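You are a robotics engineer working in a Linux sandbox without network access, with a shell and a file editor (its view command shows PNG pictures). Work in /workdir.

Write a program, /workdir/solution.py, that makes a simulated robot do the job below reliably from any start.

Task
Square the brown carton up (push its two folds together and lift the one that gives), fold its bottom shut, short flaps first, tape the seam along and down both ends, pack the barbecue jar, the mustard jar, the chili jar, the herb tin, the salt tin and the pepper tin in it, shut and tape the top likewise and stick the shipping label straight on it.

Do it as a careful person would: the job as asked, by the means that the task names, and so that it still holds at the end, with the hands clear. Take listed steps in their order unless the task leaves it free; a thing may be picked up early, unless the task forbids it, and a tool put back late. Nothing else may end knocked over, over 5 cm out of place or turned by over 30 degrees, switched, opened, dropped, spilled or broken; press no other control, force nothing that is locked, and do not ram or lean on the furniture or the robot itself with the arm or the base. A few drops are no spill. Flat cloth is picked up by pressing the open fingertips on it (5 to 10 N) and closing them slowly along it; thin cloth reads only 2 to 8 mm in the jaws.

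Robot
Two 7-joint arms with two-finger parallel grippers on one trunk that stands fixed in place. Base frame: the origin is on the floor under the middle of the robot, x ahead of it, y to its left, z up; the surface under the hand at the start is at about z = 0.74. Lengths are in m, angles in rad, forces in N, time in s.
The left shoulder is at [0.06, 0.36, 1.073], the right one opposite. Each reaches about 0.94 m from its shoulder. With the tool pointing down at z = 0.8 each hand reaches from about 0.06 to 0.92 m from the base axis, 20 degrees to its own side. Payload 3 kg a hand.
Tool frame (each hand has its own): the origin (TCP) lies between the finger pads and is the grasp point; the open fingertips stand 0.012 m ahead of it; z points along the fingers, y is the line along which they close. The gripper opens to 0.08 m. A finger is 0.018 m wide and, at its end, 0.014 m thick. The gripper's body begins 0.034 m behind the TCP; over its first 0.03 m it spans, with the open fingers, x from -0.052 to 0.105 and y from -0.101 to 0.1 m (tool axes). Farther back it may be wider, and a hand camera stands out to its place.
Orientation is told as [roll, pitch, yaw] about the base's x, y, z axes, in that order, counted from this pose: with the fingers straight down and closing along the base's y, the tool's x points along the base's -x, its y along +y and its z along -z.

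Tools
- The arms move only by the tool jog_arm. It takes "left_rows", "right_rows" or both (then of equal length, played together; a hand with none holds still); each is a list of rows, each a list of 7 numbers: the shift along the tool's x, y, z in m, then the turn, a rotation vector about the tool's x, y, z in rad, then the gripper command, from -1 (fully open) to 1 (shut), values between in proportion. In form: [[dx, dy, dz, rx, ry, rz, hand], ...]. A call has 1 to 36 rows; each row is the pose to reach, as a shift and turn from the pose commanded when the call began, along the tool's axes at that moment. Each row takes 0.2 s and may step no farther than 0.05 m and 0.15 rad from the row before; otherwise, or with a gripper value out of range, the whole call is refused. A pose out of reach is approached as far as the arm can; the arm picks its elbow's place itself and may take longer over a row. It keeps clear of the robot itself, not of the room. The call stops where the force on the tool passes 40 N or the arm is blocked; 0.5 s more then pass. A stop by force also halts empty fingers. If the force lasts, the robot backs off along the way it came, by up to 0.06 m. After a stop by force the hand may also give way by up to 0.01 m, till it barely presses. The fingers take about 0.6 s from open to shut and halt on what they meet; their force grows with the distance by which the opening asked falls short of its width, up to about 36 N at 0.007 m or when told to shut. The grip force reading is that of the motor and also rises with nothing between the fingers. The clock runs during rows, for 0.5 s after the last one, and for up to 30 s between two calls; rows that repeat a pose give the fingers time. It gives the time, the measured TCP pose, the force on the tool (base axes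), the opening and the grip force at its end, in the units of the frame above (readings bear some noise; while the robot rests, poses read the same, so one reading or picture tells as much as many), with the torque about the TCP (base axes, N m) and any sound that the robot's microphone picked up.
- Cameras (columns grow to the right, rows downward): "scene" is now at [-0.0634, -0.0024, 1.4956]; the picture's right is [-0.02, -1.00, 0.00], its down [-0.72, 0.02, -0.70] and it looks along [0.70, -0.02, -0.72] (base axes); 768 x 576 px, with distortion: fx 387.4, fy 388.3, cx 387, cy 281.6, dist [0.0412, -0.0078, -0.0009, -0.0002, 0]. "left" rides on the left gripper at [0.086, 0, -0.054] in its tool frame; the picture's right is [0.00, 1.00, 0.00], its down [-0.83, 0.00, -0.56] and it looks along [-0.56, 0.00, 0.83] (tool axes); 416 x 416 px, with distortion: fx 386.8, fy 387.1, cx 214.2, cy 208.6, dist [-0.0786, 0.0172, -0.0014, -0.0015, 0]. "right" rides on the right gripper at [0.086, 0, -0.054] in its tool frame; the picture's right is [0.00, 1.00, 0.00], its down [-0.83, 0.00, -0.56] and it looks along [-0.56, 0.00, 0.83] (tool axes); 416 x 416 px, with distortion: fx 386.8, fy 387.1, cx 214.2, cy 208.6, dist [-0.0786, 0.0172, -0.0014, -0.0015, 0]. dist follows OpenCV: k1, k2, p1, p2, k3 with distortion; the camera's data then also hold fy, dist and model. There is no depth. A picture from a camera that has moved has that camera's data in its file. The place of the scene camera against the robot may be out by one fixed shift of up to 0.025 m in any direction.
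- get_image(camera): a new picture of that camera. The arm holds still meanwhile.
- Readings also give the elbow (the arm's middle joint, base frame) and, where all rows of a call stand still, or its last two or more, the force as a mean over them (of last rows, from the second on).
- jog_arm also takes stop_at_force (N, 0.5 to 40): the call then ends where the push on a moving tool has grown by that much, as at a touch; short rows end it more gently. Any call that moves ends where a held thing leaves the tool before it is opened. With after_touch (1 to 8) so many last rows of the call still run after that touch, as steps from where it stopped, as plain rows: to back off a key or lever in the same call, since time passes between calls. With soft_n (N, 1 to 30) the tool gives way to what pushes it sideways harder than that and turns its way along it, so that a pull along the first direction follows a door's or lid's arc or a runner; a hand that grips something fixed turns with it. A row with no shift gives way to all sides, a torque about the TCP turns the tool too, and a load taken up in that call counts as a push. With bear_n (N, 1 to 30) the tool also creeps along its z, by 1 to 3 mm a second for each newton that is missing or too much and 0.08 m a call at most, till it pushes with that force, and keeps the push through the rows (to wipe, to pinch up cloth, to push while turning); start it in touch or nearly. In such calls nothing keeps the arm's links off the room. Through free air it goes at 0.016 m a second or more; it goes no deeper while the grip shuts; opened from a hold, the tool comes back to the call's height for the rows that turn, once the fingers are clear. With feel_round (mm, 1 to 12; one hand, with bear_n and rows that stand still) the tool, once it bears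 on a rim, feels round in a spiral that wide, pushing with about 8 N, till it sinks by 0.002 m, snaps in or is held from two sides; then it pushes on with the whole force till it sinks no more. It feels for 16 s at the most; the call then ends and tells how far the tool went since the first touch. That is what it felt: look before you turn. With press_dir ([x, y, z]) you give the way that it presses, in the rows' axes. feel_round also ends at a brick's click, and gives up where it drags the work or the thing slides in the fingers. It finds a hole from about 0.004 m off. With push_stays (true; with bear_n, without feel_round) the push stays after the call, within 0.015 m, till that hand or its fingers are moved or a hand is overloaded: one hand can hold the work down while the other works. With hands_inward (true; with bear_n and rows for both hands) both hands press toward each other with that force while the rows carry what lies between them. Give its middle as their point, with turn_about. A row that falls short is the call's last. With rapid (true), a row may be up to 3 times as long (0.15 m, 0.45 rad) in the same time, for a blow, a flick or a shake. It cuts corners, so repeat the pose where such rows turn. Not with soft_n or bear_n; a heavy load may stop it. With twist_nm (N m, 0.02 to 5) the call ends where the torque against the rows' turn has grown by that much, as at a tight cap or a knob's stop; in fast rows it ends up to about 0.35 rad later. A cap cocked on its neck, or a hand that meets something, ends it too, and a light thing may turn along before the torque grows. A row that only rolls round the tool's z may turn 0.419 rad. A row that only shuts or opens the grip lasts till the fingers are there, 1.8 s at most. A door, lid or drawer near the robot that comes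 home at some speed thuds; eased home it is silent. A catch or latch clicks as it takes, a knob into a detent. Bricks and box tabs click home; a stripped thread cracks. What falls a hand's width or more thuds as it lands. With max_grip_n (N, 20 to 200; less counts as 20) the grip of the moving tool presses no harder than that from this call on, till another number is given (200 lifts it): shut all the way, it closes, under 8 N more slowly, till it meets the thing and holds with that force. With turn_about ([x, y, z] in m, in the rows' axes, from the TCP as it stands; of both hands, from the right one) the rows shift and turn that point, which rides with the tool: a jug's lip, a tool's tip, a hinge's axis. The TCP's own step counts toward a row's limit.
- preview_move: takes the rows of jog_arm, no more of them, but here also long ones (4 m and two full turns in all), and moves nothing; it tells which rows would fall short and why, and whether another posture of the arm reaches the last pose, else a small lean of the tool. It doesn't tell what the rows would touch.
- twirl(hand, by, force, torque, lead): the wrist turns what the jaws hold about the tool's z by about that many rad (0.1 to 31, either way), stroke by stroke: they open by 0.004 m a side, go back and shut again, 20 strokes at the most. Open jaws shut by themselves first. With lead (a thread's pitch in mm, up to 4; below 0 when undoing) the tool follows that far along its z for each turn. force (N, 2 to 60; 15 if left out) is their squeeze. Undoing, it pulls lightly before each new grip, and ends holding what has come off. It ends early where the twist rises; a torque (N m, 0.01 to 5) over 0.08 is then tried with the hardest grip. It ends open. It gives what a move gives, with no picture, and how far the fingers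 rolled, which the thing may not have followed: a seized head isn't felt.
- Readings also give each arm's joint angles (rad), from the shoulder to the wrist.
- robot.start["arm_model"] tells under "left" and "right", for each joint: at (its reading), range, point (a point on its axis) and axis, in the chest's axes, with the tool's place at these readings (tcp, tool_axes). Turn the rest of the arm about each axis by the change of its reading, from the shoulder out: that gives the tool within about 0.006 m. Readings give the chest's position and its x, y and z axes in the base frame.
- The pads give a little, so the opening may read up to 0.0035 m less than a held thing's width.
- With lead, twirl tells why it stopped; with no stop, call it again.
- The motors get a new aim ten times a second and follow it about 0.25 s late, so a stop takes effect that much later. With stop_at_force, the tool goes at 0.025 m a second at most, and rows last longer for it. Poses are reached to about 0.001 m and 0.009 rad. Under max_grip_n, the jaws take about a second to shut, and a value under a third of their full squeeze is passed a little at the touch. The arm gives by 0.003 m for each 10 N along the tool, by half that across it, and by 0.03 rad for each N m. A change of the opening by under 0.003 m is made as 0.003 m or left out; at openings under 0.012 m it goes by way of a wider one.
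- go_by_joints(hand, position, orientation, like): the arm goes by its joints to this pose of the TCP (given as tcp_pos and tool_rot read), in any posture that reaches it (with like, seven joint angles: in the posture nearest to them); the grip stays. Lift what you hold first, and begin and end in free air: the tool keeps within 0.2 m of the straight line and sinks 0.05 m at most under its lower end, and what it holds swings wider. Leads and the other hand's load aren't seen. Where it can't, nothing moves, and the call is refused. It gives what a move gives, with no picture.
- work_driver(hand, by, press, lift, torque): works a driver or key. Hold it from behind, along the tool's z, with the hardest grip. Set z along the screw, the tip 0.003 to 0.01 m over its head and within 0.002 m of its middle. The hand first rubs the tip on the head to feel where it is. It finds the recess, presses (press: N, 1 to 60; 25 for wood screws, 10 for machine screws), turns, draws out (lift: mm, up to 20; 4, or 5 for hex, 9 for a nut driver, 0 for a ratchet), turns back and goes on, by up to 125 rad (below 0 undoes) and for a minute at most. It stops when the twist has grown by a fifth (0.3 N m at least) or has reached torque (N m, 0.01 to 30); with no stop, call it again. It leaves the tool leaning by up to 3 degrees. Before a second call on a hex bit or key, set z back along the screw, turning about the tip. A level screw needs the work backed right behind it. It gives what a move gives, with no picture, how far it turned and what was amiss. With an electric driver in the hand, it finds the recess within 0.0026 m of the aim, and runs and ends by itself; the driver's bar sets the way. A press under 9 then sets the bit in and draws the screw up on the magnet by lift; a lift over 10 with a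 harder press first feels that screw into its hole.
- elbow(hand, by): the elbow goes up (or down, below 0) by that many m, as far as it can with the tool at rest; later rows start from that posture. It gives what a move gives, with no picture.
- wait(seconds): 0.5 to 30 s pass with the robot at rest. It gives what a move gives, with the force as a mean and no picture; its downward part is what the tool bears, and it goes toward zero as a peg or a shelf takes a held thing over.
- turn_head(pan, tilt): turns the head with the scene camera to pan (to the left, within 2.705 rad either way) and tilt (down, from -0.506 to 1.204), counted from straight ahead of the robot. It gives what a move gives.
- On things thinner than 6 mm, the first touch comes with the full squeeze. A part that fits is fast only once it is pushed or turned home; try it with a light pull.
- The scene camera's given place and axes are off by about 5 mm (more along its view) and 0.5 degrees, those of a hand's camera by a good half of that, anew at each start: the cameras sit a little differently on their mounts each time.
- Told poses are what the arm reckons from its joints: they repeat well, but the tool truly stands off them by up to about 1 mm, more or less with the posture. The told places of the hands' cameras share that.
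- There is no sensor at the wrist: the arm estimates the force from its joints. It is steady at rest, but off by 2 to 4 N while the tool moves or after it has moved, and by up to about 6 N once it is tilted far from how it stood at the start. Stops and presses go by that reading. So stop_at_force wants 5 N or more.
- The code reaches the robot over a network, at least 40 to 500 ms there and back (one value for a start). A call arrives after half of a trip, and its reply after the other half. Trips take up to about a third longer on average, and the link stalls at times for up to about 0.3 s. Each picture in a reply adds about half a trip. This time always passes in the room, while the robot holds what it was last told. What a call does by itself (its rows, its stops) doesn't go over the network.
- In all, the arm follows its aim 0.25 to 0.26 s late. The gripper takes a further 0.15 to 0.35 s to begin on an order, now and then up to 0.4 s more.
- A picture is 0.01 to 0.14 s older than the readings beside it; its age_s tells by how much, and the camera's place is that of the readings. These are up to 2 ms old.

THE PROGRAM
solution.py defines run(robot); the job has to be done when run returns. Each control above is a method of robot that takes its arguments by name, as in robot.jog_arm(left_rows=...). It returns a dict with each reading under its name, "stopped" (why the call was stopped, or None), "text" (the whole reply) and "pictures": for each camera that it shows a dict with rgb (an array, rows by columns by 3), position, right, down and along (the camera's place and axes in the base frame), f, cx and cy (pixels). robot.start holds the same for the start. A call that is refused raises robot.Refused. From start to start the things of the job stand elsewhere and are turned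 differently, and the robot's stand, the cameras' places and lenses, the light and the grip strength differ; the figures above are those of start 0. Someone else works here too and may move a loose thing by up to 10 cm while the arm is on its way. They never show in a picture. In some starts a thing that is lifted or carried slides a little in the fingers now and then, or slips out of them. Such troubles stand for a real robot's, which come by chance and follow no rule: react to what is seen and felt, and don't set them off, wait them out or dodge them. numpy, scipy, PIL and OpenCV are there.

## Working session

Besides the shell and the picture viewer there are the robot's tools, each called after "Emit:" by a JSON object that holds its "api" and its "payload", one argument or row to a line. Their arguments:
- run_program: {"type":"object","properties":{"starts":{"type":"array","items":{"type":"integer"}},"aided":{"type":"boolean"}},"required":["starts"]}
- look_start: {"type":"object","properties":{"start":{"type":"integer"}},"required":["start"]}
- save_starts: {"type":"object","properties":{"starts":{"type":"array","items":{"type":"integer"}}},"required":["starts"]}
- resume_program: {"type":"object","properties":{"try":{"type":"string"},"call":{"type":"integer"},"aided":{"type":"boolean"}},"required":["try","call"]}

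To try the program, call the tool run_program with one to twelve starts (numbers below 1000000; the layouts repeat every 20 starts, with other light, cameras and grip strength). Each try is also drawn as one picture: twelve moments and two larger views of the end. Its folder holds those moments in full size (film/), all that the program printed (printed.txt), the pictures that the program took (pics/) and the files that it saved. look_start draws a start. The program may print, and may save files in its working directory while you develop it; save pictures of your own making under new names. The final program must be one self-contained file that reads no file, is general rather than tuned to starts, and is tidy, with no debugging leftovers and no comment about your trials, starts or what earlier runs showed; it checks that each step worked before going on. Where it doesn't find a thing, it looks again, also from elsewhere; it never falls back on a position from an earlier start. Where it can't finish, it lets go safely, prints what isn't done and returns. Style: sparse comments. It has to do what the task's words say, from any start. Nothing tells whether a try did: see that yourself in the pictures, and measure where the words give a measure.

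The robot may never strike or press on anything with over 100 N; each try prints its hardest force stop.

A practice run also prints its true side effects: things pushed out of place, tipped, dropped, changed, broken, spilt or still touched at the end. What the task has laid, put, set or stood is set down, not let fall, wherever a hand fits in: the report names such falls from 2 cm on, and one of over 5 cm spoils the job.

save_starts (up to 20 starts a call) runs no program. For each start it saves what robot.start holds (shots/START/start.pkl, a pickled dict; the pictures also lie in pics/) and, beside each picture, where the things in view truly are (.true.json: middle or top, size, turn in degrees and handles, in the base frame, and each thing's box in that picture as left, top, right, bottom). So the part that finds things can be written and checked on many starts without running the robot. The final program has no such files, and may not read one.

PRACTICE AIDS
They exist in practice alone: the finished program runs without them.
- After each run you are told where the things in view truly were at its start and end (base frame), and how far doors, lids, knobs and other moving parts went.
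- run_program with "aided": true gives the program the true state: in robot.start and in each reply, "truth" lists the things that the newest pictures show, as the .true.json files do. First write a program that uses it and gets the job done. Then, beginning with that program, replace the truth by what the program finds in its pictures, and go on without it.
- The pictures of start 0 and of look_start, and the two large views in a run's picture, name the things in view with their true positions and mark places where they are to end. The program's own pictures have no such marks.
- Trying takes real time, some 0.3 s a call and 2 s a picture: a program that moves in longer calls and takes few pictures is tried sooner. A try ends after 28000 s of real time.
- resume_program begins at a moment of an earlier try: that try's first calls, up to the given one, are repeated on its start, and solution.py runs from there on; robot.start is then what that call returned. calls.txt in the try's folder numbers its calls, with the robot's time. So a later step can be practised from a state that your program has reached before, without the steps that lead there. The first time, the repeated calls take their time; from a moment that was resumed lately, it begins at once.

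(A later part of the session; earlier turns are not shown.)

Emit:
{"api": "run_program", "payload": {
  "starts": [1,2],
  "aided": true
}}

```text
start 1: the program ran to its end; ended at 1036 s after 561 calls; force stops 0; side effects: none; picture: runs/054_start1/film.png
truly, at the start (base frame, m): barbecue jar middle [0.436, 0.185, 0.777], turned 87.0 degrees; brown carton inside top [0.525, 0.034, 0.828], turned -84.0 degrees; mustard jar middle [0.772, 0.131, 0.777], turned 60.0 degrees; chili jar middle [0.611, 0.214, 0.777], turned -107.0 degrees; herb tin middle [0.473, 0.407, 0.769], turned 137.0 degrees; salt tin middle [0.515, 0.24, 0.769], turned 163.0 degrees; pepper tin middle [0.654, 0.359, 0.769], turned 146.0 degrees; shipping label middle [0.626, -0.569, 0.815], turned -99.0 degrees; brown carton back bottom flap middle [0.493, -0.14, 0.752], turned to 0.0 degrees (shut 90.0, open 0.0); brown carton back wall middle [0.586, -0.131, 0.752], turned to 178.0 degrees (shut 90.0, open 0.0); brown carton front bottom flap middle [0.476, 0.029, 0.742], turned to 0.0 degrees (shut 90.0, open 0.0); brown carton left bottom flap middle [0.477, 0.065, 0.749], turned to 0.0 degrees (shut 90.0, open 0.0); brown carton left wall middle [0.566, 0.073, 0.749], turned to 2.0 degrees (shut 90.0, open 0.0); brown carton back top flap middle [0.679, -0.122, 0.752], turned to 0.0 degrees (shut 90.0, open 0.0); brown carton front top flap middle [0.663, 0.047, 0.742], turned to 0.0 degrees (shut 90.0, open 0.0); brown carton left top flap middle [0.656, 0.082, 0.749], turned to 0.0 degrees (shut 90.0, open 0.0)
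truly, at the end (base frame, m): brown carton middle [0.547, 0.063, 0.876], turned -157.0 degrees; barbecue jar middle [0.557, 0.35, 0.777], turned 91.0 degrees; brown carton inside top [0.582, -0.017, 0.921], turned -157.0 degrees; mustard jar middle [0.797, 0.299, 0.777], turned 63.0 degrees; chili jar middle [0.726, 0.229, 0.777], turned -103.0 degrees; herb tin middle [0.473, 0.407, 0.769], turned 137.0 degrees; salt tin middle [0.447, 0.311, 0.769], turned 160.0 degrees; pepper tin middle [0.654, 0.359, 0.769], turned 146.0 degrees; shipping label middle [0.626, -0.569, 0.815], turned -99.0 degrees; brown carton left bottom flap middle [0.65, 0.015, 0.923], turned to 90.0 degrees (shut 90.0, open 0.0); brown carton right bottom flap middle [0.507, -0.05, 0.923], turned to 90.0 degrees (shut 90.0, open 0.0); brown carton left wall middle [0.691, 0.03, 0.876], turned to 87.8 degrees (shut 90.0, open 0.0); brown carton right wall middle [0.467, -0.066, 0.876], turned to 87.8 degrees (shut 90.0, open 0.0); brown carton front bottom flap middle [0.564, 0.023, 0.927], turned to 90.3 degrees (shut 90.0, open 0.0); brown carton back bottom flap middle [0.593, -0.059, 0.927], turned to 90.2 degrees (shut 90.0, open 0.0); brown carton back wall middle [0.61, -0.099, 0.876], turned to 92.2 degrees (shut 90.0, open 0.0)
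truly, parts that move: brown carton back bottom flap turns from 90 (shut) to 0 (open) degrees: 0 at the start, -109.3 to 90.3 on the way, 90.2 at the end; brown carton back wall turns from 90 (shut) to 0 (open) degrees: 178 at the start, 47.2 to 178 on the way, 92.2 at the end; brown carton front bottom flap turns from 90 (shut) to 0 (open) degrees: 0 at the start, -110.3 to 90.3 on the way, 90.3 at the end; brown carton left bottom flap turns from 90 (shut) to 0 (open) degrees: 0 at the start, 0 to 108.4 on the way, 90 at the end; brown carton left wall turns from 90 (shut) to 0 (open) degrees: 2 at the start, 2 to 132.8 on the way, 87.8 at the end; brown carton back top flap turns from 90 (shut) to 0 (open) degrees: 0 at the start, -0.5 to 1.9 on the way, 1.3 at the end; brown carton front top flap turns from 90 (shut) to 0 (open) degrees: 0 at the start, -0.7 to 1.3 on the way, 1.2 at the end; brown carton left top flap turns from 90 (shut) to 0 (open) degrees: 0 at the start, 0 to 0 on the way, -0 at the end
tape the bottom: the tape doesn't cover the seam and both ends
tape the bottom: the tape doesn't cover the seam and both ends
tape the bottom: the tape doesn't cover the seam and both ends
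tape the bottom: the tape doesn't cover the seam and both ends
FAILED in tape the bottom Trouble('gave up')

start 2: the program ran to its end; ended at 132 s after 114 calls; force stops 0; side effects: none; picture: runs/054_start2/film.png
truly, at the start (base frame, m): brown carton middle [0.535, 0.135, 0.742], turned -90.0 degrees; barbecue jar middle [0.67, 0.317, 0.777], turned 88.0 degrees; brown carton inside top [0.49, 0.135, 0.828], turned -90.0 degrees; mustard jar middle [0.725, 0.414, 0.777], turned -127.0 degrees; chili jar middle [0.518, 0.335, 0.777], turned -136.0 degrees; herb tin middle [0.463, 0.454, 0.769], turned 24.0 degrees; salt tin middle [0.589, 0.512, 0.769], turned 24.0 degrees; pepper tin middle [0.72, 0.122, 0.769], turned 31.0 degrees; shipping label middle [0.61, -0.41, 0.815], turned -90.0 degrees; brown carton back bottom flap middle [0.441, -0.035, 0.752], turned to 0.0 degrees (shut 90.0, open 0.0); brown carton back wall middle [0.535, -0.035, 0.752], turned to 178.0 degrees (shut 90.0, open 0.0); brown carton back top flap middle [0.629, -0.035, 0.752], turned to 0.0 degrees (shut 90.0, open 0.0); brown carton front bottom flap middle [0.441, 0.135, 0.742], turned to 0.0 degrees (shut 90.0, open 0.0); brown carton left bottom flap middle [0.445, 0.17, 0.749], turned to 0.0 degrees (shut 90.0, open 0.0); brown carton left wall middle [0.535, 0.17, 0.749], turned to 2.0 degrees (shut 90.0, open 0.0); brown carton front top flap middle [0.629, 0.135, 0.742], turned to 0.0 degrees (shut 90.0, open 0.0)
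truly, at the end (base frame, m): brown carton middle [0.535, 0.135, 0.742], turned -90.0 degrees; barbecue jar middle [0.67, 0.317, 0.777], turned 88.0 degrees; brown carton inside top [0.49, 0.135, 0.828], turned -90.0 degrees; mustard jar middle [0.725, 0.414, 0.777], turned -127.0 degrees; chili jar middle [0.518, 0.335, 0.777], turned -136.0 degrees; herb tin middle [0.463, 0.454, 0.769], turned 24.0 degrees; salt tin middle [0.589, 0.512, 0.769], turned 24.0 degrees; pepper tin middle [0.72, 0.122, 0.769], turned 31.0 degrees; shipping label middle [0.61, -0.41, 0.815], turned -90.0 degrees
truly, parts that move: brown carton back bottom flap turns from 90 (shut) to 0 (open) degrees: 0 at the start, 0 to 0 on the way, 0 at the end; brown carton back wall turns from 90 (shut) to 0 (open) degrees: 178 at the start, 178 to 178 on the way, 178 at the end; brown carton back top flap turns from 90 (shut) to 0 (open) degrees: 0 at the start, 0 to 0 on the way, 0 at the end; brown carton front bottom flap turns from 90 (shut) to 0 (open) degrees: 0 at the start, 0 to 0 on the way, 0 at the end; brown carton left bottom flap turns from 90 (shut) to 0 (open) degrees: 0 at the start, 0 to 0 on the way, 0 at the end; brown carton left wall turns from 90 (shut) to 0 (open) degrees: 2 at the start, 2 to 2 on the way, 2 at the end; brown carton front top flap turns from 90 (shut) to 0 (open) degrees: 0 at the start, 0 to 0 on the way, 0 at the end; brown carton left top flap turns from 90 (shut) to 0 (open) degrees: 0 at the start, 0 to 0 on the way, 0 at the end
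find the things: can't find the leaflet
find the things: can't find the leaflet
find the things: can't find the leaflet
find the things: can't find the leaflet
FAILED in find the things Trouble('gave up')
```

```bash
cd /workdir && ls && wc -l src/*.py
```

```text
__pycache__
build.py
dev
mk.sh
old
pics
runs
shots
solution.py
src
start0
tools
v
  109 src/00_base.py
  206 src/10_bot.py
   98 src/20_poses.py
  171 src/28_view.py
   52 src/29_shapes.py
   90 src/30_eyes.py
   79 src/35_tape.py
  637 src/40_job.py
    9 src/90_run.py
  151 src/99_dev.py
 1602 total
```

```bash
cd /workdir && cat src/00_base.py src/10_bot.py src/20_poses.py
```

```text
"""Erects, tapes, packs, shuts and labels a carton with two arms."""
import math
from functools import partial

import cv2
import numpy as np
from scipy.spatial.transform import Rotation, Slerp

HANDS = ("left", "right")
X, Y, Z = np.eye(3)
OUTWARD = {"left": Y, "right": -Y}
ELBOW = 0.2  # third joint of the plain posture
TOOL_DOWN = np.diag([-1.0, 1.0, -1.0])
OPEN, SHUT = 0.08, 0.0
TIP, PAD = 0.011, 0.009  # TCP to the finger's end; half a finger's width
HAND_POINTS = np.array([(x, y * s, z) for s in (1, -1) for x, y, z in (
    *((x, y, z) for x in (-0.01, 0.01) for y, z in ((0.038, 0.011), (0.052, 0.011), (0.064, -0.018))),
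    *((x, y, -0.035) for x in (-0.025, 0.025) for y in (0.04, 0.07, 0.1)),
    (-0.052, 0.016, -0.045), (0.074, 0.02, -0.05), (0.108, 0.02, -0.05))])

TABLE = 0.74
CARD, FLAP, WALL = 0.0037, 0.083, 0.101
HALF_L, HALF_W = 0.12, 0.085  # the carton's inside
FOLD = HALF_L + HALF_W
UPRIGHT, UPTURNED = 0.1052, 0.1897  # height of the shut end that faces up
ITEMS = {"barbecue jar": 0.074, "mustard jar": 0.074, "chili jar": 0.074,
         "herb tin": 0.058, "salt tin": 0.058, "pepper tin": 0.058}
STANDING, FLARED, OPENED = (0, 0, 0, 0), (-60, -60, 0, 0), (-60, -60, -67, -67)  # degrees inward: long, then short flaps
TUCKED, FOLDED, CLOSED = (-60, -60, 64, 64), (44, 44, 90, 90), (90, 90, 90, 90)
ROLLER, ROLLER_R = np.array([-0.193, -0.034, 0.0]), 0.012  # from the grasp on the gun's handle, in tool axes
GUN_MID = 0.029
LABEL_L, LABEL_W, FEEDER = 0.114, 0.076, 0.075


class Trouble(Exception):
    pass


def vec(*a):
    return np.array(a, float)


def norm(v):
    return float(np.linalg.norm(v))


def unit(v):
    return np.asarray(v, float) / norm(v)


def sin(deg):
    return math.sin(math.radians(deg))


def cos(deg):
    return math.cos(math.radians(deg))


def turn(axis, deg):
    return Rotation.from_rotvec(unit(axis) * math.radians(deg)).as_matrix()


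def rotvec(R):
    return Rotation.from_matrix(R).as_rotvec()


def axes(z, x):
    z = unit(z)
    x = unit(x - (x @ z) * z)
    return np.column_stack([x, np.cross(z, x), z])


def down(yaw=0.0):
    return turn(Z, yaw) @ TOOL_DOWN


def blend(keys, steps):
    """Tuples between the keys, no farther apart than steps; the first key is left out."""
    out = []
    for a, b in zip(keys, keys[1:]):
        a, b = np.array(a, float), np.array(b, float)
        n = max(1, math.ceil(np.max(np.abs(b - a) / steps) - 1e-6))
        out += [a + (b - a) * k / n for k in range(1, n + 1)]
    return out


class Place:
    """A frame over the table: d ahead along the heading (degrees), side to its left, z from the height top."""

    def __init__(self, x, y, heading=0.0, top=0.0, flaps=None):
        self.x, self.y, self.heading, self.top, self.flaps = float(x), float(y), float(heading), top, flaps
        self.xy = vec(x, y)
        self.d, self.side = vec(cos(heading), sin(heading), 0), vec(-sin(heading), cos(heading), 0)

    def at(self, s=0.0, l=0.0, z=0.0):
        return vec(self.x, self.y, TABLE + self.top + z) + s * self.d + l * self.side

    def world(self, points):
        return self.at() + points @ np.array([self.d, self.side, Z])

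    def local(self, p):
        q = np.asarray(p, float)[..., :2] - (self.x, self.y)
        return q @ self.d[:2], q @ self.side[:2]

    def key(self):
        return self.x, self.y, self.heading

    def gap(self, other):
        return math.hypot(self.x - other.x, self.y - other.y)


class Arm:
    """Kinematics of one arm, in the base frame."""

    def __init__(self, start, hand):
        m = start["arm_model"][hand]
        chest, C = np.array(start["chest position"]), np.array(start["chest axes"]).T
        self.at, self.range = np.array(m["at"]), np.array(m["range"])
        self.point = np.array(m["point"]) @ C.T + chest
        self.axis = np.array([unit(C @ a) for a in m["axis"]])
        self.tcp = C @ m["tcp"] + chest
        self.tool = Rotation.from_matrix(C @ np.array(m["tool_axes"]).T).as_matrix()
        self.cross = [np.cross(np.eye(3), a) for a in self.axis]

    def chain(self, q):
        R, t, points, lines = np.eye(3), np.zeros(3), [], []
        for p, a, K, d in zip(self.point, self.axis, self.cross, q - self.at):
            points.append(R @ p + t)
            lines.append(R @ a)
            S = np.eye(3) + math.sin(d) * K + (1 - math.cos(d)) * K @ K
            R, t = R @ S, R @ (p - S @ p) + t
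        return R @ self.tcp + t, R @ self.tool, np.array(points), np.array(lines)

    def solve(self, p, R, q, rounds=40):
        """Joints for a pose, near q; the third one, which sets the elbow's place, stays as it is."""
        q = np.array(q, float)
        lo, hi = self.range.T + [[0.03], [-0.03]]
        lo[3] = 0.5  # a stretched elbow is singular
        for _ in range(rounds):
            pc, Rc, points, lines = self.chain(q)
            e = np.r_[p - pc, 0.3 * rotvec(R @ Rc.T)]
            if norm(e) < 3e-4:
                break
            J = np.vstack([np.cross(lines, pc - points).T, 0.3 * lines.T])
            W = np.clip(np.minimum(q - lo, hi - q) / 0.4, 0.02, 1) * (np.arange(7) != 2)
            dq = W * (J.T @ np.linalg.solve((J * W) @ J.T + 1e-4 * np.eye(6), e))
            q = np.clip(q + dq * min(1, 0.3 / max(np.abs(dq).max(), 1e-9)), lo, hi)
        return q, norm(e)

    def margin(self, q):
        return np.min(np.minimum(q - self.range[:, 0], self.range[:, 1] - q))

    def unwind(self, q, elbow=ELBOW):
        """Postures of the same tool pose, from q on until the third joint is at elbow."""
        p, R = self.chain(q)[:2]
        way = [q]
        for third in np.linspace(q[2], elbow, math.ceil(abs(q[2] - elbow) / 0.1) + 1)[1:]:
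            q, error = self.solve(p, R, q + vec(-1, 0, 1, 0, 0, 0, 0) * (third - q[2]), 15)
            if error > 0.002 or self.margin(q) < min(0.15, self.margin(way[0]) - 0.02):
                break
            way.append(q)
        return way

    def posture(self, p, R, elbow=ELBOW):
        def cost(q, e):
            return 100 * e + 0.3 * abs(q[4]) + 3 * max(0, 0.4 - self.margin(q))
        seeds = ((0, 0), (0, -2.2), (0, 1.6), (1.2, 0.6), (1.2, -1.8), (-1.2, 0.6), (-1.2, -1.8), (2.3, -1), (2.3, 1))
        return min((self.solve(p, R, [0.1, 0.2, elbow, 2.1, q5, 1.1, q7]) for q5, q7 in seeds), key=lambda r: cost(*r))[0]


class Bot:
    """Moves the hands through base-frame poses (position, axes, opening); a missing part stays as it is."""

    def __init__(self, robot):
        self.robot, self.last = robot, robot.start
        self.arm = {h: Arm(robot.start, h) for h in HANDS}
        self.p, self.R, self.w = {}, {}, {h: self.width(h) for h in HANDS}
        self.sounds = ""
        self.sync(*HANDS)

    def call(self, name, **kw):
        reply = getattr(self.robot, name)(**kw)
        if "left_tcp_pos" in reply:
            self.last = reply
        self.sounds += "".join(line for line in reply["text"].splitlines() if "heard" in line)
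        return reply

    def heard(self, sound):
        found, self.sounds = sound in self.sounds, ""
        return found

    def pos(self, h):
        return np.array(self.last[h + "_tcp_pos"], float)

    def rot(self, h):
        return Rotation.from_euler("xyz", self.last[h + "_tool_rot"]).as_matrix() @ TOOL_DOWN

    def joints(self, h):
        return np.array(self.last[h + "_joint angles"], float)

    def force(self, h):
        return np.array(self.last[h + "_contact_force"], float)

    def width(self, h):
        return self.last[h + "_grip_width"]

    def sync(self, *hands):
        for h in hands:
            self.p[h], self.R[h] = self.pos(h), self.rot(h)

    def wait(self, seconds):
        self.call("wait", seconds=seconds)

    def play(self, paths, may_stop=False, **kw):
        """Runs one pose a row; tells whether the move was stopped."""
        n = max(map(len, paths.values()))
        paths = {h: list(path) + [path[-1]] * (n - len(path)) for h, path in paths.items()}
        for i in range(0, n, 36):
            rows = {h + "_rows": [[*(self.R[h].T @ (p - self.p[h])).tolist(), *rotvec(self.R[h].T @ R).tolist(),
                                   float(np.clip(1 - 2 * w / OPEN, -1, 1))] for p, R, w in path[i:i + 36]]
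                    for h, path in paths.items()}
            reply = self.call("jog_arm", **rows, **kw)
            for h, path in paths.items():
                self.p[h], self.R[h], self.w[h] = path[i:i + 36][-1]
            if reply["stopped"] or "out of reach" in reply["text"]:
                self.sync(*paths)
                if not may_stop:
                    raise Trouble("a move fell short (%s)" % (reply["stopped"] or "out of reach"))
                return True
        return False

    def line(self, h, way, step, angle):
        p0, R0, w0 = self.p[h], self.R[h], self.w[h]
        rows = []
        for pose in way if isinstance(way, list) else [way]:
            pose = pose if isinstance(pose, tuple) else (pose,)
            p, R, w = (new if new is not None else old for new, old in zip(pose + (None, None), (p0, R0, w0)))
            rv = rotvec(R0.T @ R)
            n = max(1, math.ceil(norm(p - p0) / step), math.ceil(norm(rv) / angle))
            rows += [(p0 + (p - p0) * k / n, R0 @ Rotation.from_rotvec(rv * k / n).as_matrix(), w) for k in range(1, n + 1)]
            p0, R0, w0 = p, R, w
        return rows

    def go(self, left=None, right=None, step=0.04, angle=0.13, **kw):
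        """Straight lines to a pose or through a list of poses."""
        ways = {h: way for h, way in zip(HANDS, (left, right)) if way is not None}
        return self.play({h: self.line(h, way, step, angle) for h, way in ways.items()}, **kw)

    def shift(self, left=None, right=None, **kw):
        return self.go(*(None if by is None else self.p[h] + by for h, by in zip(HANDS, (left, right))), **kw)

    def grip(self, left=None, right=None, **kw):
        return self.go(*(None if w is None else [(None, None, w)] * 2 for w in (left, right)), **kw)

    def rise(self, z, hands=HANDS):
        low = {h: np.r_[self.p[h][:2], z] for h in hands if self.p[h][2] < z - 0.005}
        if low:
            self.go(**low)

    def swing(self, h, p, R, w):
        """Rows on a straight line, turning the way the joints would."""
        arm = self.arm[h]
        q0, q1 = arm.unwind(self.joints(h))[-1], arm.posture(p, R)
        f = np.linspace(0, 1, 9)
        Rs = [self.R[h]] + [arm.chain(q0 + (q1 - q0) * s)[1] for s in f[1:-1]] + [R]
        stride = norm(p - self.p[h]) / 8 / 0.045
        cost = np.r_[0, np.cumsum([max(stride, norm(rotvec(a.T @ b)) / 0.14, 1e-3) for a, b in zip(Rs, Rs[1:])])]
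        t = np.minimum(np.linspace(0, cost[-1], math.ceil(cost[-1]) + 1)[1:], cost[-1])
        turns = Slerp(cost, Rotation.from_matrix(Rs))(t).as_matrix()
        return [(self.p[h] + (p - self.p[h]) * s, Rk, w) for s, Rk in zip(np.interp(t, cost, f), turns)]

    def travel(self, left=None, right=None):
        """Through free air to poses that may be turned a long way; the hands keep apart while they turn."""
        goals = {h: (*goal, self.w[h])[:3] for h, goal in zip(HANDS, (left, right)) if goal is not None}

        def spread(p):
            lack = max(0.0, 0.3 - (p["left"][1] - p["right"][1]))
            return {h: p[h] + OUTWARD[h] * lack / len(goals) for h in goals} if lack > 0.01 else None

        start, end = spread(self.p), spread({**self.p, **{h: goal[0] for h, goal in goals.items()}})
        if start:
            self.go(**start)
        self.play({h: self.swing(h, end[h] if end else p, R, w) for h, (p, R, w) in goals.items()})
        for h in goals:
            self.settle(h)
        self.sync(*goals)
        self.go(**goals)

    def by_joints(self, h, p, R, q):
        self.call("go_by_joints", hand=h, position=p.tolist(), like=q.tolist(),
                  orientation=Rotation.from_matrix(R @ TOOL_DOWN).as_euler("xyz").tolist())
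        self.sync(h)

    def settle(self, h, elbow=ELBOW, slack=4):
        """Brings an elbow that has drifted back, in short steps so that the tool stays put."""
        way, p, R = self.arm[h].unwind(self.joints(h), elbow), self.p[h], self.R[h]
        if len(way) > slack:
            for k in np.linspace(0, len(way) - 1, math.ceil((len(way) - 1) / 6) + 1)[1:]:
                self.by_joints(h, p, R, way[round(k)])

    def elbows_up(self):
        for h in HANDS:
            _, shoulder, _, elbow, wrist = self.arm[h].chain(self.joints(h))[2][:5]
            line = unit(wrist - shoulder)
            if unit(np.cross(line, elbow - shoulder)) @ unit(np.cross(line, Z)) < cos(25):
                self.call("elbow", hand=h, by=0.3)

    def repose(self, h, p, R, elbow=ELBOW):
        self.by_joints(h, p, R, self.arm[h].posture(p, R, elbow))

    def bear(self, h, force, stays=False):
        """Presses straight down from a touch."""
        self.play({h: [(self.p[h], self.R[h], self.w[h])] * 4}, bear_n=force,
                  press_dir=(self.R[h].T @ -Z).tolist(), push_stays=stays)
        self.sync(h)


def raised(pose, by):
    return (pose[0] + Z * by, *pose[1:])


def moved(pose, by):
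    return (pose[0] + by, *pose[1:])


def fingers(tips, inward, lean, w=SHUT):
    """Fingers down, the camera outward, the hand leaning outward; tips is the middle of their ends."""
    R = axes(inward * sin(lean) - Z * cos(lean), -inward)
    return tips - R[:, 2] * TIP, R, w


def on_flap(hinge, inward, deg, r, lean, inside=False):
    """Shut fingers r from the hinge of a flap that is folded deg inward."""
    along, outer = Z * cos(deg) + inward * sin(deg), Z * sin(deg) - inward * cos(deg)
    R = fingers(hinge, inward, lean)[1]
    corner = PAD * abs(R[:, 0] @ outer)
    if inside:
        tips = hinge + r * along - outer * corner
    elif deg >= -lean:
        tips = hinge + r * along + outer * (CARD + corner)
    else:  # the flap's edge rides on the fingers' side
        tips = hinge + FLAP * along + outer * CARD + R[:, 0] * PAD + R[:, 2] * (FLAP - r)
    return fingers(tips, inward, lean)


def hinges(box, kind):
    """Hinge and inward direction of the left hand's flap and of the right hand's."""
    if kind == "long":
        return [(box.at(0, s * HALF_W, -CARD), -s * box.side) for s in (1, -1)]
    return [(box.at(s * HALF_L, 0, -0.0072), -s * box.d) for s in (1, -1)]


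def flap_arc(hinge, keys, inside=False):
    return [on_flap(*hinge, *k, inside) for k in [keys[0]] + blend(keys, (6, 0.01, 6))]


def squaring(flat, deg, press=0.0, firm=1.0):
    """Both hands while the flat carton's walls stand at deg: the left one backs the fold that stays down."""
    u = -flat.side
    wall, out = u * cos(deg) + Z * sin(deg), u * sin(deg) - Z * cos(deg)
    squeeze = firm * np.interp(deg, [2, 6, 12, 25, 40, 80], [0.015, 0.015, 0.008, 0.004, 0.002, 0.0])
    fold = flat.at(0, FOLD - np.interp(deg, [2, 70], [0, 0.11]), CARD)

    lean = np.interp(deg, [42, 72], [0, 27])
    p, R, _ = fingers(fold + Z * (0.017 * sin(lean)), u, lean)
    p = p + R[:, 0] * PAD
    overlap = max((p + R @ corner - fold) @ out + CARD for corner in (vec(-PAD, 0, TIP), vec(-0.052, 0, -0.045)))
    left = p + u * (squeeze - (overlap / sin(deg) if deg > 50 else CARD * sin(deg))), R, 0.05

    lean = np.interp(deg, [20, 95], [8.6, 49])
    off = CARD * max(sin(lean), sin(deg - lean)) + 0.007 * max(0, sin(deg - lean - 90))
    p, R, _ = fingers(fold + u * (2 * HALF_L - squeeze) + wall * (2 * HALF_W - press), -u, -lean)
    return left, (p + R[:, 0] * (PAD + off) + R[:, 2] * np.interp(deg, [2, 20], [0.0045, 0.006]), R, 0.05)


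def pinching(middle, across, half, roll, tilt, w):
    """Level hands with their fingertips on opposite walls, wrists raised; across points from left to right."""
    poses = []
    for z in (across, -across):
        R = turn(across, roll) @ axes(z, Z) @ turn(Y, -tilt * cos(roll))
        poses.append((middle - z * (half + PAD * abs(sin(tilt * cos(roll)))) - R[:, 2] * TIP, R, w))
    return poses


def gun_pose(box, s, z, rise):
    """The gun with its roller at (s, z) over the seam and its handle rise degrees above the way back."""
    R = axes(box.side, Z * sin(rise) - box.d * cos(rise))
    return box.at(s, 0, z) - R @ ROLLER, R, SHUT


def slot(name):
    """Jars stand in a row on the left, tins on the right; the middle ones come last."""
    k = list(ITEMS).index(name)
    return (-0.077, 0.077, 0.0)[k % 3], (0.044, -0.030)[k // 3]


def packing_lean(name):
    """Over the left row the hand leans so that its camera clears the flap."""
    return -20 if slot(name)[1] > 0 else 0


def packing(box, name, depth):
    """The hand sets an item down; at the ends it rolls inward to clear the wall, and the item rights itself."""
    s, l = slot(name)
    roll = np.sign(s) * (12 if "jar" in name else 15)
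    up = Z * cos(roll) - box.d * sin(roll)
    foot = box.at(s, l, (0.0072 if s else CARD) - box.top) + Z * 0.025 * abs(sin(roll))
    return foot + up * (ITEMS[name] - depth), axes(-up, box.side) @ turn(Y, -packing_lean(name))


def label_pose(p, heading, pitch, w):
    ahead = vec(cos(heading), sin(heading), 0)
    return p, axes(ahead * cos(pitch) - Z * sin(pitch), np.cross(Z, ahead)), w
```

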